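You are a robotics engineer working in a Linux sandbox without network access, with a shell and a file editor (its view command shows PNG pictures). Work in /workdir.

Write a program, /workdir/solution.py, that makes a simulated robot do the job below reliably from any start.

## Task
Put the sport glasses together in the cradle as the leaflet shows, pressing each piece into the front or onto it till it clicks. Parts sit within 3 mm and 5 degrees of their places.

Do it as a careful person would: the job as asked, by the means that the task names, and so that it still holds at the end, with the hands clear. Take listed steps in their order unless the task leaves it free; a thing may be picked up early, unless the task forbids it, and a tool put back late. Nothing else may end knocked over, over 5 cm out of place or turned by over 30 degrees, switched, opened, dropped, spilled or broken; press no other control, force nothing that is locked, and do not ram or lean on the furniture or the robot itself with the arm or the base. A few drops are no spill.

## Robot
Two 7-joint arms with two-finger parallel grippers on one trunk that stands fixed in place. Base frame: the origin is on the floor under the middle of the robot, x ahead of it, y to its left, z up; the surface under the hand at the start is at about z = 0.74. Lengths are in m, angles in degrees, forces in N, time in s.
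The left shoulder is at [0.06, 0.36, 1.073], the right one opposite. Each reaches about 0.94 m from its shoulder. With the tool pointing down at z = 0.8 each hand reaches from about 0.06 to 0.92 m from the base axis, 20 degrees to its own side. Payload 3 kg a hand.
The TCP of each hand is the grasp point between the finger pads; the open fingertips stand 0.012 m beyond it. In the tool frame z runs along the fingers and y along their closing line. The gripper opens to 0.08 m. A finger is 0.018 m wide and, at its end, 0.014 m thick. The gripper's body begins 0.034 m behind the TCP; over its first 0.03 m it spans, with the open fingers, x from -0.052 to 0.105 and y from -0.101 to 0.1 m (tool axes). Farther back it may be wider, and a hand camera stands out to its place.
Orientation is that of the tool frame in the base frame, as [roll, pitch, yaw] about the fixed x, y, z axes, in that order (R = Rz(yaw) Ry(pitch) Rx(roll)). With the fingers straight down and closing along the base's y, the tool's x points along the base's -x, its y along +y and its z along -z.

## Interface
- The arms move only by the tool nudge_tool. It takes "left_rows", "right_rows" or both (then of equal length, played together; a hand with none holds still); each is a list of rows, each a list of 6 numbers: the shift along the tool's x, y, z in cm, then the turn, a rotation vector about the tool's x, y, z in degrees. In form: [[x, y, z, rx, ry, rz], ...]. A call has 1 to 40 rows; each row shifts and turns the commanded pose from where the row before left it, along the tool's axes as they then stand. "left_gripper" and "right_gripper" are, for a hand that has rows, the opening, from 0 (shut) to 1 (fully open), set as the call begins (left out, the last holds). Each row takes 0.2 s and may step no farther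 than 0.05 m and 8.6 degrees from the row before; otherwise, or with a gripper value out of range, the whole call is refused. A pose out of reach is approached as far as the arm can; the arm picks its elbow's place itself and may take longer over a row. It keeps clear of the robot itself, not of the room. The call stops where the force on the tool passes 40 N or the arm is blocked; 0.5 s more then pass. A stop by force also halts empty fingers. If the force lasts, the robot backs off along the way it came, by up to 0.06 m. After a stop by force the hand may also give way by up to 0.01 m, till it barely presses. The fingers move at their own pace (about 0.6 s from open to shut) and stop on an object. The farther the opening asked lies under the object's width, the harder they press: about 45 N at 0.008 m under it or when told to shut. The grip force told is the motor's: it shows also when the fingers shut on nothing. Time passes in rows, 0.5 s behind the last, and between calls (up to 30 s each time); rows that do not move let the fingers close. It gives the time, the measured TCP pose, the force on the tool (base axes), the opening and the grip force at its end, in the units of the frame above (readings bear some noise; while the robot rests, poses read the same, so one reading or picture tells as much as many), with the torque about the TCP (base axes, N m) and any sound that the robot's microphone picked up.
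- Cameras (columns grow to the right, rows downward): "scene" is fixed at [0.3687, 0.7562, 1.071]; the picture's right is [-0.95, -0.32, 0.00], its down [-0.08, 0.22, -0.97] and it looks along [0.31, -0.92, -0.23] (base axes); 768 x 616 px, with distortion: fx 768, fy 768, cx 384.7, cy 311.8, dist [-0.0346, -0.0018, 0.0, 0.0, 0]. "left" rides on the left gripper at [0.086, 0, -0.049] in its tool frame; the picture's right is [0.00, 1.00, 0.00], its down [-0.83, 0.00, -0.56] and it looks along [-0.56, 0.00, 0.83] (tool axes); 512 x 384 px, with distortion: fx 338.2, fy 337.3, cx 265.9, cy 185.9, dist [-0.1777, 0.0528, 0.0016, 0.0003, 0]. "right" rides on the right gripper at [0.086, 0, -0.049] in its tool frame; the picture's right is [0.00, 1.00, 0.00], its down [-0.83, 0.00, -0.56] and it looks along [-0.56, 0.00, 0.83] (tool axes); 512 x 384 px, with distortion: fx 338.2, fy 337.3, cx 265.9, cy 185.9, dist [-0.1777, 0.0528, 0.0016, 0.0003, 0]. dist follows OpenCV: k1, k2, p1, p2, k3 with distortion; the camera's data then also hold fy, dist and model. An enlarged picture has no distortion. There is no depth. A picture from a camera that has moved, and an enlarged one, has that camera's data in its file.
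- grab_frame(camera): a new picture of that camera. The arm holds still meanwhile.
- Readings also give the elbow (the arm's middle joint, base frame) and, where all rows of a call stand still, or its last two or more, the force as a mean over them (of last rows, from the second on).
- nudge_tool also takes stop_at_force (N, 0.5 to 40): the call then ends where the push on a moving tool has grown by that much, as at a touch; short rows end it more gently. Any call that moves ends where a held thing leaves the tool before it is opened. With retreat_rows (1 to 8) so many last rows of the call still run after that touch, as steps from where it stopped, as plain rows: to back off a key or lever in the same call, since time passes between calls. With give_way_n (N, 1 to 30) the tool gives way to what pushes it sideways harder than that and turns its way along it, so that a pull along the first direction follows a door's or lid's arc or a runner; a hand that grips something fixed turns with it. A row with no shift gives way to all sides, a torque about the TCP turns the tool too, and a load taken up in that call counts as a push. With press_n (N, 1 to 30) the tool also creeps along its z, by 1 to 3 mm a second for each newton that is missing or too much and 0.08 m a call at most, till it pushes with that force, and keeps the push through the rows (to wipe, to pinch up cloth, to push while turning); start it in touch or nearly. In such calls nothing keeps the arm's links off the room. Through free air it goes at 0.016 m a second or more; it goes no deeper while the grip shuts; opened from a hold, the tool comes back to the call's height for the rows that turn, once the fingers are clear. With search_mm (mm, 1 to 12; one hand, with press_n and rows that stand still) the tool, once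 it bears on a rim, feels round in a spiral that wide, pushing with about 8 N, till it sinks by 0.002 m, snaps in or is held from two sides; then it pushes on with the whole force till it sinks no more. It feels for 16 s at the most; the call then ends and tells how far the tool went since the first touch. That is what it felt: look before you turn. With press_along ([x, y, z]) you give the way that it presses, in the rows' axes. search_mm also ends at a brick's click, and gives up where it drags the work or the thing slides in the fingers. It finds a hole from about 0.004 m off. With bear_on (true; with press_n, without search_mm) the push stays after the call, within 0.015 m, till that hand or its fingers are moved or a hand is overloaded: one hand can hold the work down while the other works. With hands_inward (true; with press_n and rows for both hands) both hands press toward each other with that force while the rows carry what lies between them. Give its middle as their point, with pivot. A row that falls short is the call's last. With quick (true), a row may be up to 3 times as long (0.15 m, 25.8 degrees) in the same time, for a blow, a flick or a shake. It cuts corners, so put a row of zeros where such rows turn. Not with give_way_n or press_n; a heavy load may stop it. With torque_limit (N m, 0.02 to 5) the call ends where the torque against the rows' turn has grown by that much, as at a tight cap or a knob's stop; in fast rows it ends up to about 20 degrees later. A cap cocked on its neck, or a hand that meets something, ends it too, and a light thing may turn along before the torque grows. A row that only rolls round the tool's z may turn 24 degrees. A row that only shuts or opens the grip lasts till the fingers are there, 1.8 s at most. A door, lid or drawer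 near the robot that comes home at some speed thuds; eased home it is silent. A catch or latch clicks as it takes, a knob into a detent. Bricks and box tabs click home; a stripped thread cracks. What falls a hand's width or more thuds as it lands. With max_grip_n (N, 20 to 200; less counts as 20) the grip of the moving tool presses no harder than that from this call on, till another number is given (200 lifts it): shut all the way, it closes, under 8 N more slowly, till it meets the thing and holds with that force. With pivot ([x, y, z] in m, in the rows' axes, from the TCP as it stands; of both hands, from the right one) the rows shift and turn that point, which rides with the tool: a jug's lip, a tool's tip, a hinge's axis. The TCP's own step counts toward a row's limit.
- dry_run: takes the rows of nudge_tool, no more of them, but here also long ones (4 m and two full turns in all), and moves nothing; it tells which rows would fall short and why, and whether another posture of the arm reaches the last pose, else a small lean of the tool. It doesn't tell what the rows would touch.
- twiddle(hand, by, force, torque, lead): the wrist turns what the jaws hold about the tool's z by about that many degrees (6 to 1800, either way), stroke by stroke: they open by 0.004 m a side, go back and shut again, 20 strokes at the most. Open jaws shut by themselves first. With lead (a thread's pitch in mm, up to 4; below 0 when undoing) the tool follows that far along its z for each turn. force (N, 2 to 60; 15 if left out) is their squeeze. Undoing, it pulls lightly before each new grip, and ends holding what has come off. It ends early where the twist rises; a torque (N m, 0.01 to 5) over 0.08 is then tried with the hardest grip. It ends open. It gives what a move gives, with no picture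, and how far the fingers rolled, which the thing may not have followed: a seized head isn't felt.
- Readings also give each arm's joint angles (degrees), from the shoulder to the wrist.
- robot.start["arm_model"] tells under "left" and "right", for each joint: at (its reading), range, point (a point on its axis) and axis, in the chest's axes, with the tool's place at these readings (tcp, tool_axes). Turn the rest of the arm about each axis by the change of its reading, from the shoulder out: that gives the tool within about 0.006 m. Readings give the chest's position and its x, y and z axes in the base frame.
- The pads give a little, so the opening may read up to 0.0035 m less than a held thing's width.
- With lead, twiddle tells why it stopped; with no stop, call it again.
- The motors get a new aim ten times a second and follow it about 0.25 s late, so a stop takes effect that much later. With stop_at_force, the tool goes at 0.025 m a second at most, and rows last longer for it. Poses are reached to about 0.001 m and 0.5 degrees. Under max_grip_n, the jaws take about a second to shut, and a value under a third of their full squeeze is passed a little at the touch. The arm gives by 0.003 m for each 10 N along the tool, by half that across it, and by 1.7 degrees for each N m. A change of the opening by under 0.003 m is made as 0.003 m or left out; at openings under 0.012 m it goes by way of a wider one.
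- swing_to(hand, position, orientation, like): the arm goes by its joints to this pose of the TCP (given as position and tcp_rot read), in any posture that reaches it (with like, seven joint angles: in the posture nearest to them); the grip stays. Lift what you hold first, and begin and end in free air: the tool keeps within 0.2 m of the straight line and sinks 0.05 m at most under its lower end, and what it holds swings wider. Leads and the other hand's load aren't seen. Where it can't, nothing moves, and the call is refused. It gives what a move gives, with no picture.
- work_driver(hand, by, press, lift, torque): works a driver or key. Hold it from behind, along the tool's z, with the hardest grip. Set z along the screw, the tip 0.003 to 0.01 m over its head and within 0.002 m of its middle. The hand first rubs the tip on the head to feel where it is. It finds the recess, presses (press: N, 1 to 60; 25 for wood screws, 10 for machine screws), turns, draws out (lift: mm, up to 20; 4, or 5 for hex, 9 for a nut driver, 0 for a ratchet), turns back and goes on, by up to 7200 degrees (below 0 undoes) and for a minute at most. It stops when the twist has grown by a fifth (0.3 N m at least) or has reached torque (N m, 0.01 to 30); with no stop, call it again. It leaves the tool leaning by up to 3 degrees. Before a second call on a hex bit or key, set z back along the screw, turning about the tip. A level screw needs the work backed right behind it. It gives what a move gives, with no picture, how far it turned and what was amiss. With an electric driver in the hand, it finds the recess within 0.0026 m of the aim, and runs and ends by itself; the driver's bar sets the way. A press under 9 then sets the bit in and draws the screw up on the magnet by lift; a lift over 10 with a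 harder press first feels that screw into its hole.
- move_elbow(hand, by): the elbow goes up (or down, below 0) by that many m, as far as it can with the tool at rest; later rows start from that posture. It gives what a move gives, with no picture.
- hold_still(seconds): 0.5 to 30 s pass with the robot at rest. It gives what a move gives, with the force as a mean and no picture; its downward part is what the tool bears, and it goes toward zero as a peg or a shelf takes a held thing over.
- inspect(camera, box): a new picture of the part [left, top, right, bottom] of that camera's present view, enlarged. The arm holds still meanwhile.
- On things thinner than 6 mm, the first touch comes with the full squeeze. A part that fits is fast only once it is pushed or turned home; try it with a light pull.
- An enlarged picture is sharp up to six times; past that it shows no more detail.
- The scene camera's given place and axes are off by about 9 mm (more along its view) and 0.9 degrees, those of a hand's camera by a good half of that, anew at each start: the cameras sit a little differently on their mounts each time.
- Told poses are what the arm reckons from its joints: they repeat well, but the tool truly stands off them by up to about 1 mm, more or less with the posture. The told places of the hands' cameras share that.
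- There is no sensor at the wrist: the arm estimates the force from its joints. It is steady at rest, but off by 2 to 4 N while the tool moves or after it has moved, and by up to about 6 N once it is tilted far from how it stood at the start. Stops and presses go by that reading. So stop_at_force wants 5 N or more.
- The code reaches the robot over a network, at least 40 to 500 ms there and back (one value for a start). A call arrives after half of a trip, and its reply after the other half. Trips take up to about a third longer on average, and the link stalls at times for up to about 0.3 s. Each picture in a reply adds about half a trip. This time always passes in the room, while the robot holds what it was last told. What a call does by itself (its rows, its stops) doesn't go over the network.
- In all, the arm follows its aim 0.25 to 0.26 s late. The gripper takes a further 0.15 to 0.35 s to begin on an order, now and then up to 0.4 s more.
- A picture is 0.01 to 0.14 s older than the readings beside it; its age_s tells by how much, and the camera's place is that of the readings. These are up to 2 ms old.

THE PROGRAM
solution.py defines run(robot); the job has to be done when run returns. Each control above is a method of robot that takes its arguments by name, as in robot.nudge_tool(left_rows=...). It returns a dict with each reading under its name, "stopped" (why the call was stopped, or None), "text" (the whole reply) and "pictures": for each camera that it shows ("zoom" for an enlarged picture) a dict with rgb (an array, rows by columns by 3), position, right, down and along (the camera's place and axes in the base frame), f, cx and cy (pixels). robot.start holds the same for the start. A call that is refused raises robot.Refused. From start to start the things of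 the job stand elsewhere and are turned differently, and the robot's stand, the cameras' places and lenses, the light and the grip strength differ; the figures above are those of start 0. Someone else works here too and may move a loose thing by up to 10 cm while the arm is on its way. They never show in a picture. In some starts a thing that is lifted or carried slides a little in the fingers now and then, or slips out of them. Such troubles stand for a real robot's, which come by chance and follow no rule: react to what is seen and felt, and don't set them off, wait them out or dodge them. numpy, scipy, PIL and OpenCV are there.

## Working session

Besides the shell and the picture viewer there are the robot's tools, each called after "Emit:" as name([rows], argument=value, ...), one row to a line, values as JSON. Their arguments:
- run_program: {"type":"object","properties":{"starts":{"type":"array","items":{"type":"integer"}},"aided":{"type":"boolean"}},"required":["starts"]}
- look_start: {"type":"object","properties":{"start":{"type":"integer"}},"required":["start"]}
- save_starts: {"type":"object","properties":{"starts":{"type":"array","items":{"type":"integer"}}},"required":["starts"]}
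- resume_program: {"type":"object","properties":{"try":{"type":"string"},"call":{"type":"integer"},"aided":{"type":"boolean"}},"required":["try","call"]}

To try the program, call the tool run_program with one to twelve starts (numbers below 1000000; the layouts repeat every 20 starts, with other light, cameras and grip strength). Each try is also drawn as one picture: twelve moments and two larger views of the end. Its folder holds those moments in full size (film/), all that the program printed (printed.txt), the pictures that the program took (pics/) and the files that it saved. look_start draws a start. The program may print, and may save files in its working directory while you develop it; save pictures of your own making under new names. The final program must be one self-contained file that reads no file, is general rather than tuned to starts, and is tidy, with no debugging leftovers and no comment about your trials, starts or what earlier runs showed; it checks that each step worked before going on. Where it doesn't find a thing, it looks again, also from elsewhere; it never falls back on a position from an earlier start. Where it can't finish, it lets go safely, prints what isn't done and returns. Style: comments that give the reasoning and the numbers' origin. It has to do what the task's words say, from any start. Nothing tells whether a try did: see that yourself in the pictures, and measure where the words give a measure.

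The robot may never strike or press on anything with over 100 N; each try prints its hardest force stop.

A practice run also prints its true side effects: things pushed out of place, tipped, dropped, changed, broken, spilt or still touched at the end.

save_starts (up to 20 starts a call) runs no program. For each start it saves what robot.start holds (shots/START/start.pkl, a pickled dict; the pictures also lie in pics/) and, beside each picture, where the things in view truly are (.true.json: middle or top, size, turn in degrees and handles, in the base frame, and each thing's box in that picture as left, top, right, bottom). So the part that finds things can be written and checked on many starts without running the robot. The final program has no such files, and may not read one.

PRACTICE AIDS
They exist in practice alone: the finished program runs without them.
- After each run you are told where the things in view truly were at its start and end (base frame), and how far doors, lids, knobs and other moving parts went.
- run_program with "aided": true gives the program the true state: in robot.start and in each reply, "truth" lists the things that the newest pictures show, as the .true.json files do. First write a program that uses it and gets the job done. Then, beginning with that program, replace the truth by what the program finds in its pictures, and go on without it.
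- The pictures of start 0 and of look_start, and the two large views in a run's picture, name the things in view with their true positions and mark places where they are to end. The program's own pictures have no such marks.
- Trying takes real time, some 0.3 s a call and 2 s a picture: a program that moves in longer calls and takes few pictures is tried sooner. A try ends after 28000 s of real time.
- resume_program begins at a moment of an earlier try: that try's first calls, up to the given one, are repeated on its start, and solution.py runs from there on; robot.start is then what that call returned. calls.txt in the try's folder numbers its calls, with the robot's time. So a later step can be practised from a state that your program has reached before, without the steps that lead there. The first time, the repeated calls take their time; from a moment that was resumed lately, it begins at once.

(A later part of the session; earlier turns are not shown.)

```bash
cd /workdir/dev; cat core.py room.py arm.py
```

```text
import copy
import heapq
import itertools
import math
from collections import namedtuple

import cv2
import numpy as np
from scipy.linalg import block_diag
from scipy.spatial.transform import Rotation


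# ---------------------------------------------------------------- geometry
# Lengths are in mm and angles in degrees; a pose is a 4 x 4 matrix.

def shift(x=0.0, y=0.0, z=0.0):
    T = np.eye(4)
    T[:3, 3] = x, y, z
    return T


def turn(x=0.0, y=0.0, z=0.0):
    """The turn by a rotation vector."""
    T = np.eye(4)
    T[:3, :3] = cv2.Rodrigues(np.radians([float(x), float(y), float(z)]))[0]
    return T


def pose_of(position, axes):
    T = shift(*position)
    T[:3, :3] = axes[:3, :3]
    return T


def small(six):
    """A pose from three shifts and three turns."""
    return pose_of(six[:3], turn(*six[3:6]))


def inv(T):
    return pose_of(-T[:3, :3].T @ T[:3, 3], T[:3, :3].T)


def apply(T, points):
    return np.asarray(points, float) @ T[:3, :3].T + T[:3, 3]


def rotvec(T):
    return Rotation.from_matrix(T[:3, :3]).as_rotvec(degrees=True)


def gap(A, B):
    """How far two poses are apart: (mm, degrees)."""
    D = inv(A) @ B
    return np.linalg.norm(D[:3, 3]), np.linalg.norm(rotvec(D))


def raised(T, height):
    return shift(z=height) @ T


def unit(vectors):
    return vectors / (np.linalg.norm(vectors, axis=-1, keepdims=True) + 1e-12)


def heading(direction):
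    return np.degrees(np.arctan2(direction[1], direction[0]))


AROUND = np.array([(0, 0, 0)] + [turn(z=yaw)[:3, 0] for yaw in range(0, 360, 60)])     # a point and six round it


def rectangle(x0, x1, y0, y1, z):
    return np.array([[x0, y0, z], [x1, y0, z], [x1, y1, z], [x0, y1, z]], float)


def block(x0, x1, y0, y1, z0, z1):
    return np.vstack([rectangle(x0, x1, y0, y1, z0), rectangle(x0, x1, y0, y1, z1)])


def rounded_block(size, radius):
    """Corners of a block round its middle, with the edges along z rounded."""
    a, b, c = np.array(size) / 2
    arc = np.radians(np.linspace(0, 90, 7))
    quarter = np.c_[a - radius + radius * np.cos(arc), b - radius + radius * np.sin(arc), c + 0 * arc]
    return np.vstack([quarter * signs for signs in itertools.product((1, -1), repeat=3)])


# ---------------------------------------------------------------- pictures

class View:
    """A picture, with the pose of the tool that took it and the camera's mount on that tool."""

    def __init__(self, picture, tool, mount, white=1.0):
        self.rgb = (picture["rgb"] / white).astype(np.float32)
        self.tool = tool
        self.pose = tool @ mount
        self.focus = np.array([picture["f"], picture.get("fy", picture["f"])], float)
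        self.centre = np.array([picture["cx"], picture["cy"]], float)
        self.dist = picture.get("dist")
        self.hidden = np.zeros(self.rgb.shape[:2], np.uint8)
        self.maps = {}

    def project(self, points, pose=None):
        p = apply(inv(self.pose if pose is None else pose), points)
        xy = p[..., :2] / np.maximum(p[..., 2:], 1.0)
        if self.dist is not None:
            k1, k2, p1, p2, k3 = self.dist
            x, y = xy[..., 0], xy[..., 1]
            r2 = x * x + y * y
            radial = 1 + r2 * (k1 + r2 * (k2 + r2 * k3))
            xy = np.stack([x * radial + 2 * p1 * x * y + p2 * (r2 + 2 * x * x),
                           y * radial + p1 * (r2 + 2 * y * y) + 2 * p2 * x * y], -1)
        return xy * self.focus + self.centre

    def rays(self, pixels):
        """The directions in which pixels of an enlarged picture look."""
        xy = (np.asarray(pixels) - self.centre) / self.focus
        return unit(np.insert(xy, 2, 1, axis=-1)) @ self.pose[:3, :3].T

    def on_level(self, pixels, z):
        """Where they meet a level."""
        rays = self.rays(pixels)
        return self.pose[:3, 3] + rays * (z - self.pose[2, 3]) / np.minimum(rays[..., 2:], -0.01)

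    def scale(self, point):
        """Pixels to the mm at a point."""
        return self.focus[0] / apply(inv(self.pose), point)[2]

    def map(self, feature):
        if feature not in self.maps:
            self.maps[feature] = feature(cv2.GaussianBlur(self.rgb, (0, 0), 0.8)).astype(np.float32)
        return self.maps[feature]

    def hide(self, corners, margin=4):
        """Rule out what lies behind a convex body, such as a finger."""
        hull = cv2.convexHull(np.clip(self.project(corners), -2e4, 2e4).astype(np.int32))
        cv2.fillConvexPoly(self.hidden, hull, 1)
        cv2.polylines(self.hidden, [hull], True, 1, 2 * int(margin) + 1)

    def shows(self, pixels):
        return sample(self.hidden, pixels, outside=1) == 0


def sample(image, pixels, outside=0):
    flat = np.clip(pixels, -2e4, 2e4).astype(np.float32).reshape(len(pixels), -1, 2)
    values = cv2.remap(image, flat, None, cv2.INTER_LINEAR, borderValue=outside)
    return values.reshape(pixels.shape[:-1] + image.shape[2:])


def silhouette(view, T, corners):
    """The loop of a convex body's corners that forms its outline in a view."""
    pixels = view.project(apply(T, corners)).astype(np.float32)
    return corners[cv2.convexHull(pixels, returnPoints=False).ravel()]


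def find_edges(view, T, loop, feature, reach, least):
    """Look across a closed loop of the model, up to `reach` pixels either way, for where the
    feature falls outward most steeply. Gives the loop's points, their outward normals in the
    picture, the pixels found and whether the fall there is at least `least`."""
    ends = np.vstack([loop, loop[:1]])
    pixels = view.project(apply(T, ends))
    steps = np.diff(pixels, axis=0)
    length = np.linalg.norm(steps, axis=1) + 1e-9
    start = np.r_[0, np.cumsum(length)]
    at = np.linspace(0, start[-1], int(np.clip(start[-1] / 4, 8, 500)), endpoint=False) + 1e-6
    side = np.searchsorted(start, at) - 1
    points = ends[side] + (ends[side + 1] - ends[side]) * ((at - start[side]) / length[side])[:, None]
    along = steps[side] / length[side, None]
    clockwise = np.sign(np.sum(pixels[:-1, 0] * pixels[1:, 1] - pixels[1:, 0] * pixels[:-1, 1]))
    normals = clockwise * np.c_[along[:, 1], -along[:, 0]]
    middle = view.project(apply(T, points))

    offsets = np.arange(-np.ceil(reach) - 5, np.ceil(reach) + 5.1, 0.5)
    line = middle[:, None] + normals[:, None] * offsets[:, None]
    profile = np.mean([sample(view.map(feature), line + along[:, None] * k) for k in (-1.5, 0, 1.5)], 0)
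    shown = view.shows(line)
    fall = np.where(shown[:, :-6] & shown[:, 6:], profile[:, :-6] - profile[:, 6:], 0)
    # Smooth shading falls beside the spot too, and an edge doesn't.
    fall = fall[:, 6:-6] - np.minimum(fall[:, :-12], fall[:, 12:]).clip(0)
    offsets = offsets[9:-9]
    best = 1 + np.argmax((fall * (1 - 0.4 * (offsets / offsets[-1]) ** 2))[:, 1:-1], axis=1)
    rows = np.arange(len(best))
    before, peak, after = fall[rows, best - 1], fall[rows, best], fall[rows, best + 1]
    fine = np.clip(0.5 * (after - before) / np.maximum(2 * peak - before - after, 1e-6), -1, 1)
    found = middle + normals * (offsets[best] + 0.5 * fine)[:, None]
    keep = shown[:, len(offsets) // 2 + 3:len(offsets) // 2 + 16].all(1)
    return points[keep], normals[keep], found[keep], peak[keep] >= least


class Outline:
    """The outline of a model made of convex solids, each given by its corners. The feature is
    higher inside it than outside, by at least `least`."""

    def __init__(self, solids, feature, least, weight=1.0, only=None):
        self.solids, self.feature, self.least, self.weight, self.only = solids, feature, least, weight, only

    def mask(self, view, T):
        mask = np.zeros_like(view.hidden)
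        for solid in self.solids:
            pixels = np.clip(view.project(apply(T, silhouette(view, T, solid))), -2e4, 2e4)
            cv2.fillConvexPoly(mask, np.round(pixels * 16).astype(np.int32), 1, shift=4)
        return mask

    def edges(self, view, T, reach):
        found = [find_edges(view, T, silhouette(view, T, solid), self.feature, reach, self.least)
                 for solid in self.solids]
        points, normals, pixels, strong = (np.concatenate(column) for column in zip(*found))
        keep = self.only(points) if self.only else np.ones(len(points), bool)
        if len(self.solids) > 1 and len(points):
            keep &= sample(self.mask(view, T), view.project(apply(T, points)) + 2.5 * normals) == 0
        return points[keep], normals[keep], pixels[keep], strong[keep]


def fit(views, outlines, T, spread, reach, pivot=None, slack=1.0, mount=None, mount_spread=()):
    """Move a model till its outlines lie on the edges in the views. `spread` tells how far off
    the pose may be along and about the pivot's axes, `reach` how many mm to look for the edges at
    first. With `mount`, the camera's mount is fitted as well; else all views but the last may
    shift by `slack`, the arm's stated error. Gives the pose, the share of the outline that lies
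    on an edge, and the mount."""
    spreads = np.r_[spread, np.full(3 * len(views) - 3, slack) if mount is None else mount_spread]
    x = np.zeros(len(spreads))
    pivot = shift(*T[:3, 3]) if pivot is None else pivot
    rest = inv(pivot) @ T

    def unpack(x):
        x = x * spreads
        if mount is None:
            cameras = [shift(*by) @ view.pose for view, by in zip(views, np.r_[x[6:], 0, 0, 0].reshape(-1, 3))]
        else:
            cameras = [view.tool @ mount @ small(x[6:]) for view in views]
        return pivot @ small(x[:6]) @ rest, cameras

    def as_seen(x):
        """Where the model has to be for each view, if the view keeps its told pose."""
        pose, cameras = unpack(x)
        return {view: view.pose @ inv(camera) @ pose for view, camera in zip(views, cameras)}

    def misses(x):
        poses = as_seen(x)
        return np.concatenate([np.sum((view.project(apply(poses[view], points)) - pixels) * normals, axis=1)
                               for view, _, points, normals, pixels, _ in seen])

    reach_px = max(reach * max(view.scale(T[:3, 3]) for view in views), 3.0)
    for radius in [*np.geomspace(reach_px, 3.0, 6), 3.0]:
        seen = [(view, outline.weight, *outline.edges(view, pose, radius))
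                for view, pose in as_seen(x).items() for outline in outlines]
        weights = np.concatenate([s[1] * s[5] for s in seen])
        if np.count_nonzero(weights) < 10:
            return T, 0.0, mount
        for width in (radius / 2, radius / 4, radius / 6):
            miss = misses(x)
            slope = np.column_stack([(misses(x + 1e-3 * e) - miss) * 1e3 for e in np.eye(len(x))])
            # Cauchy weights drop stray edges; neighbouring samples err alike, so each counts a tenth.
            w = weights / (1 + (miss / width) ** 2) ** 2 * 0.1 / width ** 2
            x = x - np.linalg.solve(slope.T @ (slope * w[:, None]) + np.eye(len(x)), slope.T @ (w * miss) + x)
    share = np.mean((np.abs(misses(x)) < 1.5) & (weights > 0))
    return unpack(x)[0], share, None if mount is None else mount @ small((x * spreads)[6:])


# Features: all but the last two are ratios, so they bear shadows and any exposure.

def coolness(c):
    """Low on wood, yellow and red; about zero on grey, black and white; high on blue."""
    return (c[..., 2] - c[..., 0]) / (c.sum(-1) + 20)


def warmth(c):
    return -coolness(c)


def redness(c):
    return (c[..., 0] - 1.6 * c[..., 1] + 0.6 * c[..., 2]) / (c.sum(-1) + 20)


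def yellowness(c):
    return (np.minimum(c[..., 0], c[..., 1]) - c[..., 2]) / (c.sum(-1) + 20)


def brightness(c):
    return np.sqrt(c.mean(-1) / 255)


def darkness(c):
    return -np.log(c.max(-1) + 25)


def whiteness(c):
    return 0.1 * np.log(c.mean(-1) + 10) - np.abs(coolness(c))


def blobs(view, colour, smooth):
    """The patches of a colour that are over `smooth` pixels thick, as contours."""
    mask = (view.map(colour.test) > 0) & (view.hidden == 0)
    kernel = cv2.getStructuringElement(cv2.MORPH_ELLIPSE, (int(smooth) | 1,) * 2)
    mask = cv2.morphologyEx(cv2.medianBlur(mask.astype(np.uint8), 3), cv2.MORPH_OPEN, kernel)
    return [c[:, 0].astype(np.float32) for c in cv2.findContours(mask, cv2.RETR_EXTERNAL, cv2.CHAIN_APPROX_NONE)[0]]


def is_white(c):
    return (np.abs(coolness(c)) < 0.05) & (c.min(-1) > 0.5 * np.median(c.min(-1)))


def is_black(c):
    return (np.abs(coolness(c) - 0.03) < 0.07) & (c.max(-1) < 0.6 * np.median(c.max(-1)))


Colour = namedtuple("Colour", "test feature least")
WHITE = Colour(is_white, whiteness, 0.012)
BLACK = Colour(is_black, darkness, 0.1)
YELLOW = Colour(lambda c: yellowness(c) > 0.18, yellowness, 0.03)
RED = Colour(lambda c: redness(c) > 0.15, redness, 0.05)
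BLUE = Colour(lambda c: coolness(c) > 0.21, coolness, 0.04)


def guesses(views, patches, corners, attitudes, count):
    """The poses, among some attitudes, in which a body best fills its patches of colour. Each
    tangent of a patch spans a plane with the camera, and the body touches all these planes."""
    around = np.radians(np.arange(0, 360, 15))
    outward = np.c_[np.cos(around), np.sin(around)]
    planes, levels, shifts = [], [], []
    for view, patch in zip(views, patches):
        touch = patch[np.argmax(patch @ outward.T, axis=0)]
        normals = unit(np.cross(view.rays(touch), view.rays(touch + outward[:, ::-1] * (1, -1))))
        trust = np.where(normals[:, 2:] > -0.2, 1, 0.2)     # shadow and tint blur the lower side
        planes += list(normals * trust)
        levels += list(normals * trust @ view.pose[:3, 3])
        shifts.append(outward * trust)
    levels = levels - np.array([(plane @ attitudes @ corners.T).max(1) for plane in planes]).T
    places = levels @ np.linalg.pinv(planes).T
    miss, free = levels - places @ np.transpose(planes), block_diag(*shifts)     # a mere shift of a view doesn't count
    cost = np.sqrt(np.abs(miss - miss @ free @ np.linalg.pinv(free)) + 0.1).mean(1)
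    for _ in range(count):
        best = np.argmin(cost)
        yield pose_of(places[best], attitudes[best])
        cost[np.abs(np.sum(attitudes * attitudes[best], axis=1)).min(1) > np.cos(np.radians(15))] = np.inf


# ---------------------------------------------------------------- keeping clear
# Things and hands are stacks of boxes. A box is the matrix that maps the cube -1..1 onto it.

def box(x0, x1, y0, y1, z0, z1):
    half = np.abs([x1 - x0, y1 - y0, z1 - z0]) / 2
    return shift((x0 + x1) / 2, (y0 + y1) / 2, (z0 + z1) / 2) @ np.diag([*half, 1.0])


def mirrored(boxes, axis=0):
    flip = np.eye(4)
    flip[axis, axis] = -1
    return [*boxes, *(flip @ np.array(boxes))]


def clearance(mine, others, shifts=np.zeros((1, 3)), enough=10.0):
    """The least gap between two stacks of boxes, for each of some shifts of the first.
    Two boxes are apart if they are so along a normal of a face or of two edges."""
    A, B = np.asarray(mine), np.asarray(others)
    normals = unit(B[:, :3, :3].swapaxes(1, 2))
    rough = (np.abs(np.einsum("bki,abi->abk", normals, A[:, None, :3, 3] - B[None, :, :3, 3]))
             - np.abs(normals[None] @ A[:, None, :3, :3]).sum(-1) - np.linalg.norm(B[:, :3, :3], axis=1))
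    a, b = np.nonzero(rough.max(-1) < enough + np.linalg.norm(shifts, axis=1).max())
    if not len(a):
        return np.full(len(shifts), enough)
    A, B, theirs = A[a], B[b], normals[b]
    own = unit(A[:, :3, :3].swapaxes(1, 2))
    crossed = np.cross(own[:, :, None], theirs[:, None]).reshape(-1, 9, 3) + 1e-6 * theirs[:, :1]
    normals = np.concatenate([own, theirs, unit(crossed)], axis=1)
    extent = np.abs(normals @ A[:, :3, :3]).sum(-1) + np.abs(normals @ B[:, :3, :3]).sum(-1)
    apart = np.abs(normals @ ((A[:, :3, 3] - B[:, :3, 3])[:, :, None] + shifts.T)) - extent[:, :, None]
    return np.minimum(apart.max(1).min(0), enough)


# The hand in tool axes, as measured by touch and in pictures, with 2 to 3 mm of air added: its body in three
# steps, the box behind it, the camera in two steps, the camera's rod, the flange and its handle.
HAND = [box(-23, 23, -105, 105, -50, -32), box(-29, 29, -105, 105, -70, -45), box(-35, 35, -105, 105, -103, -65),
        box(-55.5, -20, -24, 24, -90, -44), box(69, 101, -18, 18, -85, -47.5), box(90, 111, -18, 18, -88, -56),
        box(20, 80, -10, 10, -112, -60), box(-47, 47, -47, 47, -170, -100), box(-42, 42, -105, 105, -145, -100)]


def fingers(opening):
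    inner = opening / 2
    return mirrored([box(-FINGER, FINGER, inner, inner + 15.5, -6, TIP),
                     box(-12, 12, inner + 7, inner + 29, -36, -6)], axis=1)


# ---------------------------------------------------------------- the arms

class Trouble(Exception):
    """A step did not work."""


class Lost(Exception):
    """The job can't be finished."""


TIP = 12.2          # the fingertips beyond the TCP
FINGER = 9.0        # half a finger's width
SLANT = 52.0        # the most that the hand may lean: at 53 degrees its body meets a level top
UPRIGHT = pose_of((0, 0, 0), np.array([[0, -1, 0], [-1, 0, 0], [0, 0, -1.0]]))


def attitude(yaw=0.0, tilt=0.0, lean=0.0):
    """The tool's axes. With all zero the fingers point down and close along x, and the camera is
    on the robot's side. Tilt turns about the closing line, raising the camera."""
    return turn(z=yaw) @ UPRIGHT @ turn(x=lean) @ turn(y=tilt)


def angles_of(T):
    """Yaw, tilt and lean of a tool pose."""
    spin, lean, tilt = Rotation.from_matrix((UPRIGHT.T @ T)[:3, :3]).as_euler("ZXY", degrees=True)
    return np.array([-spin, tilt, lean])


def slant(T):
    return np.degrees(np.arccos(np.clip(-T[2, 2], -1, 1)))


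class Arm:
    """One arm with its camera. Its poses are in the kit's frame, as this arm has measured it."""

    def __init__(self, robot, side, readings):
        self.robot, self.side, self.readings = robot, side, readings
        self.sign = 1 if side == "left" else -1
        # Until the board is found: the stated table height, straight ahead of the robot.
        self.kit = shift(600, 0, 749) @ turn(z=-90)
        self.aim = self.pose()
        self.rests = 1
        self.clicks = 0
        self.opening = self.width()
        told = robot.start["pictures"][side]
        axes = Rotation.from_matrix(np.column_stack([told["right"], told["down"], told["along"]])).as_matrix()
        self.mount = inv(self.kit @ self.aim) @ pose_of(np.asarray(told["position"]) * 1000, axes)
        self.lens = dict(told)
        self.white = 1.0
        chest = np.array(readings["chest position"])
        self.base = 1000 * (chest + robot.start["arm_model"][side]["point"][0])

    # -- readings

    def pose(self):
        axes = Rotation.from_euler("xyz", self.readings[self.side + "_tcp_rot"], degrees=True).as_matrix()
        return inv(self.kit) @ pose_of(np.array(self.readings[self.side + "_position"]) * 1000, axes)

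    def width(self):
        return self.readings[self.side + "_width"] * 1000

    def force(self):
        return self.kit[:3, :3].T @ self.readings[self.side + "_wrist_force"]

    def rebase(self, kit):
        """Take `kit`, given in the present frame, as the new frame."""
        self.kit = self.kit @ kit
        self.aim = inv(kit) @ self.aim

    # -- reach

    def shoulder(self):
        return apply(inv(self.kit), self.base)

    def facing(self, point):
        """The yaw at which the camera is on the shoulder's side of a point."""
        return heading(np.asarray(point)[:2] - self.shoulder()[:2]) - 90

    def twist(self, T):
        """About how far the last joint is from the middle of its range (-209 to 119 degrees)."""
        return (angles_of(T)[0] - self.facing(T[:3, 3]) + 45 * self.sign + 180) % 360 - 180

    def wrist(self, T):
        """The posture with the elbow up: the pose of the last link, how far the wrist joint is from the
        shoulder, and by how many degrees the tool misses the directions in which the wrist flips (along
        the forearm, or bent back from it). From the arm's model: the wrist joint lies 207 mm behind the
        TCP and 88 mm beside it; the upper arm is 327 mm long, the forearm 393, its axis 12 degrees steeper."""
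        shoulder, along = self.shoulder(), T[:3, 2]
        link = T[:3, 3] - 207 * along
        forearm = (link - shoulder) * (1, 1, 0)
        for _ in range(3):
            beside = unit(along * (forearm @ along) - forearm)
            x, y, z = link + 88 * beside - shoulder
            level = math.hypot(x, y)
            stretch = math.hypot(level, z)
            dip = math.acos(min((393 ** 2 + stretch ** 2 - 327 ** 2) / (786 * stretch), 1)) - math.atan2(z, level) + 0.21
            forearm = np.array([x, y, -level * math.tan(dip)]) * math.cos(dip) / level
        aside = (along[1] * x - along[0] * y) / level
        bent = -along[2] * math.cos(dip) - (along[0] * x + along[1] * y) / level * math.sin(dip)
        margin = math.hypot(aside, bent) if bent > 0 else abs(aside) + 0.4 * bent
        return pose_of(link, np.column_stack([beside, np.cross(along, beside), along])), stretch, math.degrees(margin)

    def strain(self, T):
        """A rough cost of a pose, infinite if it is clearly out of reach."""
        _, stretch, margin = self.wrist(T)
        twist = self.twist(T)
        if not 260 < stretch < 706 or abs(twist) > 150 or margin < 20:
            return np.inf
        return ((max(stretch - 650, 0) / 40) ** 2 + (twist / 150) ** 4 + ((twist - 45 * self.sign) / 200) ** 2
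                + (slant(T) / 70) ** 2 + (slant(T) / 60) ** 6 + (20 / margin) ** 4)

    def boxes(self, T, opening, load=()):
        return [*(T @ np.array([*fingers(opening), *HAND, *load])), self.wrist(T)[0] @ box(-55, 135, -70, 70, -60, 55)]

    def reaches(self, *goals, alone=False):
        """Whether the arm can go through some poses; if `alone`, once the other has made room."""
        poses = [T for A, B in zip((self.aim,) + goals, goals) for T in self.line(A, B, 400, 45)]
        try:
            reply = self.robot.dry_run(**{self.side + "_rows": self.rows(self.aim, poses)})
        except self.robot.Refused:
            return False
        return all(alone and "other arm" in why for key, why in reply.items() if "fall short" in key)

    def unflip(self):
        """If the wrist has flipped, go up as far as it allows and swing back to the usual posture."""
        joints = self.readings[self.side + "_joint angles"]
        if joints[5] < 0 or abs(joints[4]) > 150:
            high = pose_of((*self.aim[:2, 3], 350), attitude(self.facing(self.aim[:3, 3])))
            self.play(self.line(self.aim, pose_of(high[:3, 3], self.aim)))
            T = self.kit @ high
            self.readings.update(self.robot.swing_to(
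                hand=self.side, position=(T[:3, 3] / 1000).tolist(), like=[joints[0], 0, 0, 125, 0, 55, 0],
                orientation=Rotation.from_matrix(T[:3, :3]).as_euler("xyz", degrees=True).tolist()))
            self.aim, self.rests = self.pose(), 0

    def line(self, A, B, step=45.0, angle=8.0):
        """Poses from A to B, turning the way round that the last joint allows."""
        ends = [np.r_[T[:3, 3], self.twist(T) + self.facing(T[:3, 3]) - 45 * self.sign, angles_of(T)[1:]]
                for T in (A, B)]
        change = ends[1] - ends[0]
        turned = np.linalg.norm(change[3:]) + 0.3 * min(abs(change[3]), abs(change[4]))
        count = int(max(np.linalg.norm(change[:3]) / step, turned / angle)) + 1
        return [pose_of(q[:3], attitude(*q[3:])) for q in np.linspace(*ends, count + 1)[1:]]

    @staticmethod
    def rows(start, poses):
        steps = [inv(A) @ B for A, B in zip([start] + poses, poses)]
        return [[float(v) for v in np.r_[D[:3, 3] / 10, rotvec(D)]] for D in steps]

    # -- moves

    def play(self, poses, opening=None, **options):
        """Go through the poses, and keep track of the pose that the robot then aims at."""
        if opening is not None:
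            self.opening = opening
            options[self.side + "_gripper"] = float(opening / 80)
        for first in range(0, len(poses), 40):
            batch = poses[first:first + 40]
            reply = self.robot.nudge_tool(**{self.side + "_rows": self.rows(self.aim, batch)}, **options)
            self.readings.update(reply)
            self.clicks += any(sound in str(reply.get("heard")) for sound in ("snap", "click"))
            if reply["stopped"] or "press_n" in options:
                self.aim, self.rests = self.pose(), 0
                break
            self.aim = batch[-1]
        return reply

    def move(self, *goals, opening=None, step=45.0):
        """Go through free air by straight lines."""
        poses = [T for A, B in zip((self.aim,) + goals, goals) for T in self.line(A, B, step)]
        reply = self.play(poses, opening)
        if reply["stopped"]:
            raise Trouble("the %s arm was stopped: %s" % (self.side, reply["stopped"]))
        # The aim itself can't be read: it is the mean of where the tool comes to rest about it.
        self.rests += 1
        miss = inv(self.aim) @ self.pose()
        self.aim = self.aim @ small(np.r_[miss[:3, 3], rotvec(miss)] / min(self.rests, 5))

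    def creep(self, goal, stops, point=(0, 0, TIP)):
        """Go by stops toward a goal. Friction leaves the tool some 0.5 mm off its aim, so make up at
        each for how far a point of the tool has missed the last. Gives the aim that meets the goal."""
        fix = np.eye(4)
        for T in stops:
            self.move(fix @ T, step=max(gap(self.aim, T)[0] / 3, 1))
            now = self.pose()
            righted = pose_of((0, 0, 0), T @ inv(now)) if T is stops[0] else np.eye(4)
            fix = shift(*apply(T, point) - apply(righted @ now, point)) @ righted @ self.aim @ inv(T)
        return fix @ goal

    def touch(self, goal, force=5.0):
        """Go slowly toward a goal till the push has grown by a force. Gives what is left of the way."""
        start = self.aim
        way = unit(goal[:3, 3] - start[:3, 3])
        if self.play(self.line(start, goal, 0.8), stop_at_force=float(force))["stopped"]:
            # The robot now aims at the point of the line to which the tool has come.
            self.aim = shift(*way * (way @ (self.pose()[:3, 3] - start[:3, 3]))) @ start
        return way @ (goal[:3, 3] - self.aim[:3, 3])

    def jaws(self, opening, **options):
        """Open or shut, and wait till the fingers stand."""
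        self.play([self.aim] * 4, opening, **options)
        for _ in range(4):
            before = self.width()
            self.play([self.aim])
            if abs(self.width() - before) < 0.3:
                break

    # -- pictures

    def viewpoint(self, point, distance, yaw=0.0, tilt=0.0):
        """The tool's pose that has a point in the middle of the picture."""
        axes = attitude(yaw, tilt)
        return pose_of(np.asarray(point) - apply(axes @ self.mount, (0, 0, distance)), axes)

    def picture(self, points=None, margin=4.0):
        """A whole picture, or one enlarged round the points."""
        tool = self.pose()
        if points is None:
            picture = self.robot.grab_frame(camera=self.side)["pictures"][self.side]
        else:
            whole = View(self.lens, tool, self.mount)
            size = np.array(whole.rgb.shape[1::-1])
            pixels = whole.project(points)
            low, high = pixels.min(0), pixels.max(0)
            span = high - low + 2 * margin * whole.scale(np.mean(points, axis=0))
            half = size * np.clip(np.max(span / size), 1 / 6, 0.98) / 2     # sharp up to six times
            middle = np.clip((low + high) / 2, half, size - half)
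            box = [int(round(v)) for v in np.r_[middle - half, middle + half]]
            picture = self.robot.inspect(camera=self.side, box=box)["pictures"]["zoom"]
        view = View(picture, tool, self.mount, self.white)
        for side in (1, -1):
            inner = self.width() / 2
            view.hide(apply(tool, block(-FINGER, FINGER, inner, inner + 15, -7, TIP) * (1, side, 1)))
            view.hide(apply(tool, block(-11, 11, inner + 8, inner + 28, -36, -5) * (1, side, 1)))
        return view
```

```bash
cd /workdir/dev; cat kit.py parts.py bench.py
```

```text
# ---------------------------------------------------------------- finding the kit

BOARD = (-265, 265, -195, 145)
TABLE, SLAB = -9.0, 14.0
CRADLE = [Outline([rectangle(-94.7, 94.7, -44.7, 44.7, 12)], coolness, 0.03, weight=0.1),
          Outline([rectangle(-85, 85, -35, 39, SLAB)], brightness, 0.05)]


def from_above(view, x, y, z):
    """The view redrawn on the level z over the grid x by y, and where it shows anything."""
    grid = np.stack([*np.meshgrid(x, y), np.full((len(y), len(x)), float(z))], -1)
    pixels = view.project(grid)
    return sample(view.rgb, pixels), view.shows(pixels)


def find_board(view):
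    """Match a colour sketch of the board (wood on blue, with the grey cradle) to a view."""
    cell = 3.0
    grid = np.arange(-600, 600, cell)
    rgb, shown = from_above(view, grid, grid, 6)
    seen = np.clip(coolness(rgb), -0.15, 0.05)
    seen = np.where(shown, seen - seen[shown].mean(), 0).astype(np.float32)
    near = np.arange(-360, 360.1, cell)
    best = (-np.inf, None)
    for yaw in np.arange(-30, 30.1, 1.5):
        x, y = np.moveaxis(np.stack(np.meshgrid(near, near), -1) @ turn(z=yaw)[:2, :2], -1, 0)

        def inside(x0, x1, y0, y1, rim=0):
            return (x > x0 - rim) & (x < x1 + rim) & (y > y0 - rim) & (y < y1 + rim)

        cradle = (-95, 95, -45, 45)
        sketch = (1.0 * inside(*BOARD, 20) - 2.0 * inside(*BOARD) + 1.0 * inside(*BOARD, -20)
                  + 6.0 * inside(*cradle) - 3.0 * inside(*cradle, 25))
        _, score, _, at = cv2.minMaxLoc(cv2.matchTemplate(seen, sketch.astype(np.float32), cv2.TM_CCORR))
        if score > best[0]:
            best = score, shift(grid[at[0]] + 360, grid[at[1]] + 360) @ turn(z=yaw)
    return best[1]


def locate_kit(arm):
    """Find the board from high up, trying several places."""
    for x, y in ((-80, -170), (-200, -120), (60, -120), (-80, -260), (-80, -30)):
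        arm.move(pose_of((x, y, 320), attitude()), opening=80)
        view = arm.picture()
        kit, share, _ = fit([view], CRADLE[:1], find_board(view), (10, 10, 0.01, 0.01, 0.01, 3), 12)
        if share > 0.6:
            return kit
    raise Trouble("the cradle was not found")


def calibrate(arm):
    """Look at the cradle from several sides: only the true mount of the camera makes the views agree.
    They tell little of its height, so that is felt."""
    ahead = arm.facing((0, 0))
    views = []
    for yaw, tilt, distance in ((0, -20, 230), (45, -8, 230), (10, 12, 220), (-45, -8, 230), (-90, 0, 230),
                                (-65, -20, 260), (25, -20, 260)):
        arm.move(arm.viewpoint((0, 0, SLAB), distance, ahead + arm.sign * yaw, tilt), opening=80)
        views.append(arm.picture(block(-95, 95, -45, 45, 0, SLAB), 12))
        if len(views) >= 5:
            kit, share, mount = fit(views, CRADLE[:1], np.eye(4), (15, 15, 8, 0.1, 0.1, 2), 16,
                                    mount=arm.mount, mount_spread=(8, 8, 8, 1, 1, 1))
            if share > 0.6:
                break
    else:
        raise Trouble("the %s camera could not be calibrated" % arm.side)
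    kit, _, mount = fit(views, CRADLE, kit, (3, 3, 3, 0.1, 0.1, 1), 2, mount=mount, mount_spread=(3, 3, 3, 1, 1, 1))

    on_slab = kit @ pose_of((-40 * arm.sign, 5, SLAB + TIP), attitude())
    arm.move(raised(on_slab, 60), opening=0)
    for _ in range(3):
        arm.move(raised(on_slab, 8), step=20)
        arm.touch(raised(on_slab, -9))
        rise = arm.pose()[2, 3] - on_slab[2, 3]
        if abs(rise) < 4:
            break
    else:
        raise Trouble("the cradle was not felt where it was seen")
    kit, _, arm.mount = fit(views, CRADLE, raised(kit, rise), (1, 1, 0, 0.1, 0.1, 1), 2,
                            mount=raised(mount, -rise), mount_spread=(1, 1, 1, 1, 1, 1))
    arm.move(raised(on_slab, 180), opening=80)
    slab = apply(kit, [rectangle(-x, x, 0, 22, SLAB) for x in range(5, 60, 5)])
    white = np.median([sample(view.rgb, view.project(slab, view.tool @ arm.mount)) for view in views], (0, 1, 2))
    arm.white = white / white.mean()
    arm.rebase(kit)


# ---------------------------------------------------------------- the parts

def prism(loop, z0, z1):
    return np.vstack([np.c_[loop, np.full(len(loop), float(z))] for z in (z0, z1)])


def grown(loop, by):
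    along = np.roll(loop, -1, 0) - loop
    along /= np.linalg.norm(along, axis=1)[:, None]
    along += np.roll(along, 1, 0)
    return loop + by * along[:, ::-1] * (1, -1) / np.linalg.norm(along, axis=1)[:, None]


LENS = np.array([
    (21.3, -16.2), (22.5, -13.8), (24, -8.6), (25.6, 3.5), (26, 9.4), (25.8, 13.9), (25.2, 17), (24.3, 17.9),
    (21.8, 19.1), (16, 20.05), (6, 20.5), (-4, 20.55), (-13, 20.25), (-18, 19.9), (-23, 19), (-25.2, 17.8),
    (-25.95, 15.2), (-25.7, 10), (-24.8, 4), (-23, -4.4), (-21.4, -9.5), (-19.6, -13.6), (-17.9, -15.9),
    (-15.6, -17.75), (-12.8, -19), (-8.8, -19.9), (-2.5, -20.5), (4.5, -20.55), (11, -20.2), (15.8, -19.3),
    (19.3, -18)])
HALF_FRONT = [block(-1, 70, 19, 27.45, 0, 4.45), block(60, 70, -16.8, 20, 0, 4.45),
              prism(grown(LENS, 4.05) + (37.2, -2.9), 0, 4.45),
              rounded_block((8.9, 44.2, 12.5), 1.8) + (70.55, 5.3, 6.25), block(26, 42, 22.3, 24.3, 4, 10.2)]


def free_edges(p):
    """Which points of the front's outline no fitted piece can hide or mimic."""
    return (p[:, 1] > 22) | (p[:, 1] < -16) | (abs(p[:, 0]) > 71) | (p[:, 1] < 2) & (abs(p[:, 0]) < 30)


def section(x, y, z, thick, wide, bevel=0.8):
    return np.vstack([rectangle(-thick / 2, thick / 2, bevel - wide / 2, wide / 2 - bevel, 0),
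                      rectangle(bevel - thick / 2, thick / 2 - bevel, -wide / 2, wide / 2, 0)]) + (x, y, z)


SHAFT = [section(0, 0, 8, 3.9, 11.1), section(1.35, 0, 58.6, 3.6, 10), section(-2.45, -2, 89.8, 3.6, 8.5),
         section(-6.9, -6, 108.5, 3.6, 7)]
STUB = np.vstack([section(-6.9, -6, 108, 3.5, 5.6, 0), section(-6.9, -6, 129.4, 3.5, 5.6, 0),
                  section(-6.9, -6, 130.2, 1.9, 4, 0)])
TEMPLE = [block(-1.95, 1.95, -4, 4, 0.3, 8.5), *map(np.vstack, zip(SHAFT, SHAFT[1:])), STUB]
SHIELD = [block(-1.45, 1.45, -6, 6, 0.3, 8.6),
          prism([(9, 8.2), (-12, 8.2), (-12, 19.3), (-9.7, 24), (-2.5, 37.1), (1.5, 40.1), (5, 41.2), (8, 40.7),
                 (9, 38.5)], -1.45, 1.45)[:, [2, 0, 1]]]


class Piece:
    """A piece of the kit.
    solids   convex bodies that give its outline, each by its corners
    bulk     boxes round it, 1 mm wider; by default one box round all
    holds    boxes whose faces along the given axis the jaws may take, each with a cost;
             from 2 on they serve only to fetch the piece
    mate, seat, travel   what it goes into, its pose there and the length of the way in
    let_go   how far above the seat the hand must get it; below 0, it has room to slide in the jaws
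    top      where to press on it
    hole     the size of the hole in its foot, if it looks the same either way up"""

    def __init__(self, name, colour, solids, bulk=None, holds=(), pose=None, side=1, mate=None, seat=(0, 0, 0),
                 travel=6.0, let_go=-2.0, top=None, hole=None, wobble=0.0, squeeze=200, only=None, post=None):
        mirror = np.diag([side, 1, 1, 1.0])
        self.name, self.colour, self.mate, self.hole, self.post = name, colour, mate, hole, post
        self.travel, self.let_go, self.wobble, self.squeeze = travel, let_go, wobble, squeeze
        self.solids = [apply(mirror, solid) for solid in solids]
        self.outlines = [Outline(self.solids, colour.feature, colour.least, only=only)]
        self.corners = np.vstack(self.solids)
        low, high = self.corners.min(0), self.corners.max(0)
        self.middle, self.size = (low + high) / 2, high - low
        self.bulk = mirror @ np.array(bulk) if bulk else np.array([box(*np.c_[low, high].ravel())])
        self.holds = [(axis, mirror @ faces, cost) for axis, faces, cost in holds]
        self.seat = shift(*apply(mirror, seat))
        self.foot = np.array([0, 0, low[2]])
        self.top = apply(mirror, top or (0, 0, high[2]))
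        self.lies = pose            # where it was last seen or put
        self.sure = pose is not None
        self.fast = False           # clicked in
        self.failed = []            # tool poses at which a grip has come to nothing

    def pose(self):
        return self.home() if self.fast else self.lies

    def home(self):
        return self.mate.pose() @ self.seat


def the_kit():
    """The cradle, and the pieces in the leaflet's order. Sizes and the places of the board's fixed
    stands were measured in calibrated pictures; the pads and ear grips may lie anywhere."""
    pins = [box(u - r, u + r, v - r, v + r, SLAB, 20) for u, v, r in ((13, 34.3, 4), (79, 8, 4), (60, -25, 4), (0, -17, 7))]
    cradle = Piece("cradle", WHITE, [block(-95, 95, -45, 45, 0, SLAB)], pose=np.eye(4),
                   bulk=[box(-96, 96, -46, 46, 0, 12), box(-86, 86, -36, 40, 0, SLAB), *mirrored(pins)])
    cradle.outlines = CRADLE
    front = Piece("front", RED, [solid * (side, 1, 1) for solid in HALF_FRONT for side in (1, -1)],
                  bulk=mirrored([box(0, 70, -28.5, 28.5, 0, 4.45), box(65.1, 76, -17.8, 28.4, 0, 12.5),
                                 box(25, 43, 21.3, 25.3, 0, 10.5), box(8.5, 13.5, -7.5, -2.5, 0, 10.6)]),
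                  holds=[(0, faces, 0) for faces in mirrored([box(66.1, 75, -2, 12, 5, 12)])],
                  pose=shift(-172.3, 99.8, 12), mate=cradle, seat=(0, 3, SLAB), let_go=-0.7, only=free_edges)
    sides = (-1, 1)
    lenses = [Piece("lens", BLUE, [prism(LENS, -1, 1)], holds=[(1, box(-8, 10, -20.5, 20.5, -1, 1), 0)],
                    pose=shift(-185 + 42.5 * side, -16.3, 15), side=side, mate=front, seat=(37.2, -2.9, 2.6),
                    travel=2.85, let_go=3.2, squeeze=20) for side in sides]
    nose_pads = [Piece("nose pad", WHITE, [rounded_block((7.2, 15, 10.9), 3.1)],
                       holds=[(0, box(-3.6, 3.6, -4.4, 4.4, -5.3, 5.3), 0), (1, box(0, 0, -7.5, 7.5, -5.3, 5.3), 0.3),
                              (2, box(-3.3, 3.3, -6, 6, -5.5, 5.5), 0)],
                       side=side, mate=front, seat=(11, -4.95, 9.95), hole=(3.2, 3.2)) for side in sides]
    brow_pads = [Piece("brow pad", BLACK, [rounded_block((43.8, 7.85, 10.8), 2.4)],
                       holds=[(0, box(-22, 22, -1, 1, -5.3, 5.3), 0.3), (1, box(-8, 8, -4, 4, -5.3, 5.3), 0),
                              (2, box(-10, 10, -3.8, 3.8, -5.5, 5.5), 0),
                              *((axis, end, 2) for axis in (1, 2) for end in mirrored([box(12, 21, -4, 4, -5.5, 5.5)]))],
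                       side=side, mate=front, seat=(34, 23.3, 9.95), hole=(16, 2.2)) for side in sides]
    shields = [Piece("side shield", BLACK, SHIELD, bulk=[box(-2.5, 2.5, -13, 10, 0, 41.2)],
                     holds=[(0, box(-1.45, 1.45, -6, 8, 22, 36), 0), (1, box(-1.4, 1.4, -12, 9, 9, 19), 1.5)],
                     pose=shift(185 + 42.5 * side, 15.5, 2.2), side=side, mate=front, seat=(70.5, -5.9, 4.5),
                     travel=8, top=(0, 5, 41.2), wobble=2) for side in sides]
    temples = [Piece("temple", RED, TEMPLE,
                     bulk=[box(-3, 4.2, -6.5, 6.5, 0, 60), box(-5.3, 4.2, -7.3, 6, 60, 90),
                           box(-9.7, 0.4, -10.5, 3.3, 90, 108), box(-9.7, -4.1, -9.8, -2.2, 108, 130.2)],
                     holds=[(axis, box(-8.65, -5.15, -8.8, -3.2, 114, 125), 0.5 * axis) for axis in (0, 1)],
                     pose=shift(185 + 42.5 * side, 95.5, 2.3), side=side, mate=front, seat=(70.5, 16.6, 4.5),
                     travel=8, top=(-6.9, -6, 130.2), wobble=3) for side in sides]
    ear_grips = [Piece("ear grip", YELLOW, [rounded_block((8.4, 11.8, 29.8), 3.2)],
                       holds=[(0, box(-4.2, 4.2, -2.7, 2.7, -9, 9), 0), (1, box(-0.8, 0.8, -6, 6, -9, 9), 0),
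                              (2, box(-3.5, 3.5, -5, 5, -15, 15), 0.5)],
                       side=side, mate=front, seat=(63.6, 10.6, 127.5), travel=22, hole=(3.6, 5.8), post=temple)
                 for side, temple in zip(sides, temples)]
    return cradle, [front, *lenses, *nose_pads, *brow_pads, *shields, *temples, *ear_grips]


def stand(u, v, wide, deep, high):
    return [box(x - wide / 2 - 1, x + wide / 2 + 1, v - deep / 2 - 1, v + deep / 2 + 1, 0, high) for x in u]


GROUND = [box(-400, 900, -330, 600, -60, TABLE), box(*BOARD, -20, 0)]
# The stands of the front, lenses, shields, temples and ear grips; the jobs next door on the left and right.
FIXTURES = [*stand((-240.5, -104.5), 100, 10, 76, 12), *stand((-227.5, -142.5), -16, 26, 26, 13.5),
            *stand((142.5, 227.5), 15.5, 21, 37, 10), *stand((142.5, 227.5), 95.5, 25, 33, 20),
            *stand((142.5, 227.5), -57, 6, 8, 14), box(-900, -335, -60, 400, TABLE, 110),
            box(320, 900, 270, 500, TABLE, 260)]


# ---------------------------------------------------------------- getting about

HOVER = 45.0        # the height over a grip or a place from which the hand looks and comes down
LEVEL = np.array([(turn(z=yaw) @ face)[:3, :3] for yaw in range(0, 360, 4)
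                  for face in (turn(), turn(x=90), turn(x=180), turn(x=-90), turn(y=90), turn(y=-90))])
ASKEW = Rotation.from_quat(np.random.default_rng(0).normal(size=(8000, 4))).as_matrix()


def levelled(T):
    """The nearest attitude with one axis upright."""
    axis = T[:3, np.argmax(np.abs(T[2, :3]))]
    hinge = np.cross(axis * np.sign(axis[2]), (0, 0, 1))
    return turn(*unit(hinge) * np.degrees(np.arcsin(np.linalg.norm(hinge)))) @ pose_of((0, 0, 0), T)


class Bench:
    """What is known of the workplace, and the moves and looks in it. One arm works at a time."""

    def __init__(self, robot):
        readings = dict(robot.start)
        self.arms = [Arm(robot, side, readings) for side in ("left", "right")]
        self.cradle, self.pieces = the_kit()
        self.leaflet = shift(0, 165, TABLE)     # its foot; till it is measured, right behind the board
        self.held, self.hold = None, None       # the piece in the hand, and its pose in the tool's frame
        self.overview = []

    def set_up(self):
        left, right = self.arms
        right.move(self.parking(right))
        left.rebase(locate_kit(left))
        calibrate(left)
        right.rebase(inv(right.kit) @ left.kit)
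        self.use(right)
        calibrate(right)
        self.survey(0)
        foot = Outline([rectangle(-200, 170, 0, 100, 0)], warmth, 0.03, only=lambda p: p[:, 1] < 1)
        view = self.arm.picture()
        found = [fit([view], [foot], shift(0, v, TABLE), (0, 30, 0, 0, 0, 8), 35) for v in (190, 230)]
        leaflet, share, _ = max(found, key=lambda f: f[1])
        if share > 0.5:
            self.leaflet = leaflet

    @staticmethod
    def parking(arm):
        return pose_of((-400 * arm.sign, -250, 450), attitude())

    def known(self, but=None):
        return [piece for piece in (self.cradle, *self.pieces)
                if piece.lies is not None and piece is not but and piece is not self.held]

    def room(self, but=None):
        """All that a hand has to keep clear of, but for the other hand."""
        leaflet = self.leaflet @ turn(x=-30) @ box(-260, 240, -5, 40, 0, 310)
        return np.array([*GROUND, *FIXTURES, leaflet, *(b for p in self.known(but) for b in p.pose() @ p.bulk)])

    def load(self):
        return self.hold @ self.held.bulk if self.held else ()

    def route(self, arm, goal, opening):
        """The lowest free way to a pose: up, across and down."""
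        other = self.arms[arm is self.arms[0]]
        room = [*self.room(), *other.boxes(self.parking(other), 80)]
        load = self.load()

        def air(A, B):
            return clearance([b for T in [A] + arm.line(A, B, 10, 4) for b in arm.boxes(T, opening, load)], room)[0]

        ways = [[raised(T, max(height - T[2, 3], 0)) for T in (arm.aim, goal)] for height in (0, 70, 110, 170, 230, 300)]
        # Those that pass near the wrist's flip come last.
        for up, over in sorted(ways, key=lambda way: -min(19, *(arm.wrist(T)[2] for T in arm.line(*way)))):
            if air(over, goal) >= 0 and air(up, over) > 8 and arm.reaches(up, over, goal, alone=arm is not self.arm):
                return up, over, goal
        return None

    def use(self, arm):
        if arm is not self.arm:
            self.go(self.arm, self.parking(self.arm))
            self.arm = arm

    def go(self, arm, goal, opening=None):
        self.use(arm)
        way = self.route(arm, goal, arm.width() if opening is None else opening)
        if way is None:
            raise Trouble("the %s arm finds no way" % arm.side)
        if opening is not None and abs(opening - arm.width()) > 3:
            arm.move(way[0])
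            arm.play([arm.aim] * 3, opening)
        arm.move(*way)

    def recover(self, trouble):
        """After any trouble: note whether the hand is empty, and get it clear."""
        print("Trying again:", trouble)
        arm, piece = self.arm, self.held
        arm.play([arm.aim] * 3)
        if piece and arm.width() < 0.8:
            below = apply(arm.pose() @ self.hold, piece.middle)[:2]
            piece.lies, self.held = resting(piece, below, turn(y=90) if piece.wobble else turn()), None
        if clearance(arm.boxes(raised(arm.aim, -10), arm.width(), self.load()), self.room())[0] < 8:
            arm.play(arm.line(arm.aim, raised(arm.aim, 35), 10))
        arm.unflip()

    # -- looking

    def without_others(self, view, piece):
        """A view with the floor, the leaflet and other things of the piece's colour ruled out."""
        view = copy.copy(view)
        ground = view.on_level(np.indices(view.hidden.shape[::-1]).T, TABLE)
        behind = apply(inv(self.leaflet), ground)
        view.hidden = view.hidden | ((ground[..., 0] < -295) | (ground[..., 1] < -225)
                                     | (behind[..., 1] > -3) & (behind[..., 0] < 205))
        for other in self.known(piece):
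            if other.colour is piece.colour and other.sure:
                for solid in other.solids:
                    view.hide(apply(other.pose(), solid), 3 * view.scale(other.pose()[:3, 3]).clip(1, 10))
        return view

    def survey(self, turn_no):
        """Take pictures of all the table, from another place at each turn."""
        aside, yaw = ((40, 0), (-120, 0), (200, 0), (0, 25), (80, -25))[turn_no]
        arm = self.arms[aside > 0] if abs(aside) > 100 else self.arm
        self.overview = []
        for aim, row in ((-70, -115), (60, 105)):
            self.go(arm, arm.viewpoint((aside, aim, 0), 500, yaw, 10), 80)
            self.overview += [arm.picture(rectangle(u - 130, u + 130, row - 120, row + 120, 0))
                              for u in (-180, 50, 280) if abs(u - aside) < 350]

    def sightings(self, piece):
        """Places where the overview shows about as much of the piece's colour as it has, the likeliest first."""
        found = []
        for view in self.overview:
            scale = view.scale(view.on_level(np.array(view.hidden.shape[::-1]) / 2, 0))
            for patch in blobs(self.without_others(view, piece), piece.colour, 3.2 * scale):
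                place = view.on_level(patch.mean(0), 2)
                area = cv2.contourArea(cv2.convexHull(patch)) / view.scale(place) ** 2
                odd = abs(np.log((area + 1) / np.prod(np.sort(piece.size)[1:])))
                if odd < 1.3 and place[0] < 480 and place[1] < 260:
                    found.append((odd, place))
        places = []
        for _, place in sorted(found, key=lambda f: f[0]):
            if all(np.linalg.norm(place - other) > 20 for other in places):
                places.append(place)
        return places[:4]

    def look(self, piece, place, earlier=(), axis=None):
        """An enlarged picture of a place with nothing in the way, from another side than the earlier
        ones, and along an axis if one is given."""
        radius = np.linalg.norm(piece.size) / 2
        room = self.room(piece)
        options = []
        for arm, yaw, tilt, distance in itertools.product(self.arms, range(0, 360, 30), (-18, 0, 20), (160, 230, 320)):
            T = arm.viewpoint(place, distance, yaw, tilt)
            camera = T @ arm.mount
            cost = arm.strain(T) + distance / 60 + abs(tilt + 10) / 40 + 1.5 * (arm is not self.arm)
            if cost < np.inf and clearance(arm.boxes(T, arm.width()), room)[0] > 8:
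                ray = camera @ box(-1, 1, -1, 1, 30, distance - 6)
                cost += 8 * np.mean(clearance([ray], room, AROUND * radius * 0.7, 1) < 0)
                cost += sum(12 * max(camera[:3, 2] @ view.pose[:3, 2] - 0.6, 0) for view in earlier)
                cost += 0 if axis is None else 25 * max(0.65 - abs(camera[:3, 2] @ axis), 0)
                options.append((cost, arm, T))
        for _, arm, T in sorted(options, key=lambda option: option[0])[:20]:
            if self.route(arm, T, arm.width()):
                self.go(arm, T)
                return arm.picture(place + block(-1, 1, -1, 1, -0.3, 0.3) * (radius + 4))
        raise Trouble("the %s can't be looked at" % piece.name)

    def measure(self, piece, place):
        """Find out whether and how a piece lies at a place."""
        views, patches, axis = [], [], None
        for _ in range(5):
            view = self.without_others(self.look(piece, place, views, axis), piece)
            scale, pixel = view.scale(place), tuple(view.project(place))
            near = [patch for patch in blobs(view, piece.colour, 2 * scale)
                    if cv2.pointPolygonTest(cv2.convexHull(patch), pixel, True) > -8 * scale]
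            if not near:
                return False
            views.append(view)
            patches.append(max(near, key=cv2.contourArea))
            if len(views) < 3:
                continue
            found = []
            for attitudes, count, tilt in ((LEVEL, 8, 0), (ASKEW, 12, 10)):
                for guess in guesses(views[-3:], patches[-3:], piece.corners, attitudes, count):
                    T, share, _ = fit(views[-3:], piece.outlines, guess, (2, 2, 2, tilt, tilt, 10), 3)
                    found.append((share - 0.08 * (tilt > 0), T))    # two more freedoms fit a little better anyway
            share, T = max(found, key=lambda f: f[0])
            if share < 0.35:
                return False
            place, axis = apply(T, piece.middle), T[:3, 2] if piece.hole else None
            if piece.hole:
                T = hole_down(piece, T, views)
            if share > 0.6 and T is not None:
                piece.lies, piece.sure = T, True
                return True
        return False

    def find(self, piece):
        """Look for a piece where it was last, then all over the table."""
        if piece.lies is not None:
            if self.measure(piece, apply(piece.lies, piece.middle)):
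                return
            piece.lies, self.overview = None, []
        for turn_no in range(-1, 5):
            try:
                if turn_no >= 0:
                    self.survey(turn_no)
                if any(self.measure(piece, place) for place in self.sightings(piece)):
                    return
            except Trouble as trouble:
                self.recover(trouble)
        raise Lost("the %s was not found" % piece.name)

    def check(self, piece, view=None):
        """Measure anew, from where the hand is, a piece that should lie about where it was."""
        if view is None:
            view = self.arm.picture(apply(piece.lies, piece.corners), 14)
        view = self.without_others(view, piece)
        for solid in self.held.solids if self.held else ():
            view.hide(apply(view.tool @ self.hold, solid), 8)
        spread = (3, 3, 0, piece.wobble, piece.wobble, 4)
        T, share, _ = max((fit([view], piece.outlines, piece.lies, spread, reach) for reach in (2, 4, 9)),
                          key=lambda f: f[1])
        piece.sure = share > 0.5
        if piece.sure:
            piece.lies = T
        return piece.sure


def hole_down(piece, T, views):
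    """Of the two poses with the same outline, the one with the hole at the foot, or None if the views
    don't tell. A hole's walls may be lit or dark, but they differ by over a third of the face's
    brightness; a plain face differs by under a sixth, once its even shading is taken off."""
    grid = np.array([(x, y, 1) for x, y in itertools.product(np.linspace(-0.5, 0.5, 21), repeat=2)])
    upside_down = 0.0
    for view in views:
        facing = unit(view.pose[:3, 3] - T[:3, 3]) @ T[:3, 2]
        face = fit([view], piece.outlines, T, (1, 1, 0, 0, 0, 0), 2)[0]
        pixels = view.project(apply(face, grid * (*np.add(piece.hole, 1.4), np.sign(facing) * piece.size[2] / 2)))
        if abs(facing) > 0.4 and view.shows(pixels).all():
            grey = sample(cv2.GaussianBlur(view.rgb.mean(-1), (0, 0), 0.15 * view.scale(T[:3, 3])), pixels)
            rest = grey - grid @ np.linalg.lstsq(grid, grey, rcond=None)[0]
            upside_down += facing * (min(np.ptp(np.percentile(rest, (3, 97))) / np.percentile(grey, 90), 0.5) - 0.25)
    if abs(upside_down) < (0.08 if len(views) < 5 else 0.01):
        return None
    return T @ turn(x=180) if upside_down > 0 else T
```

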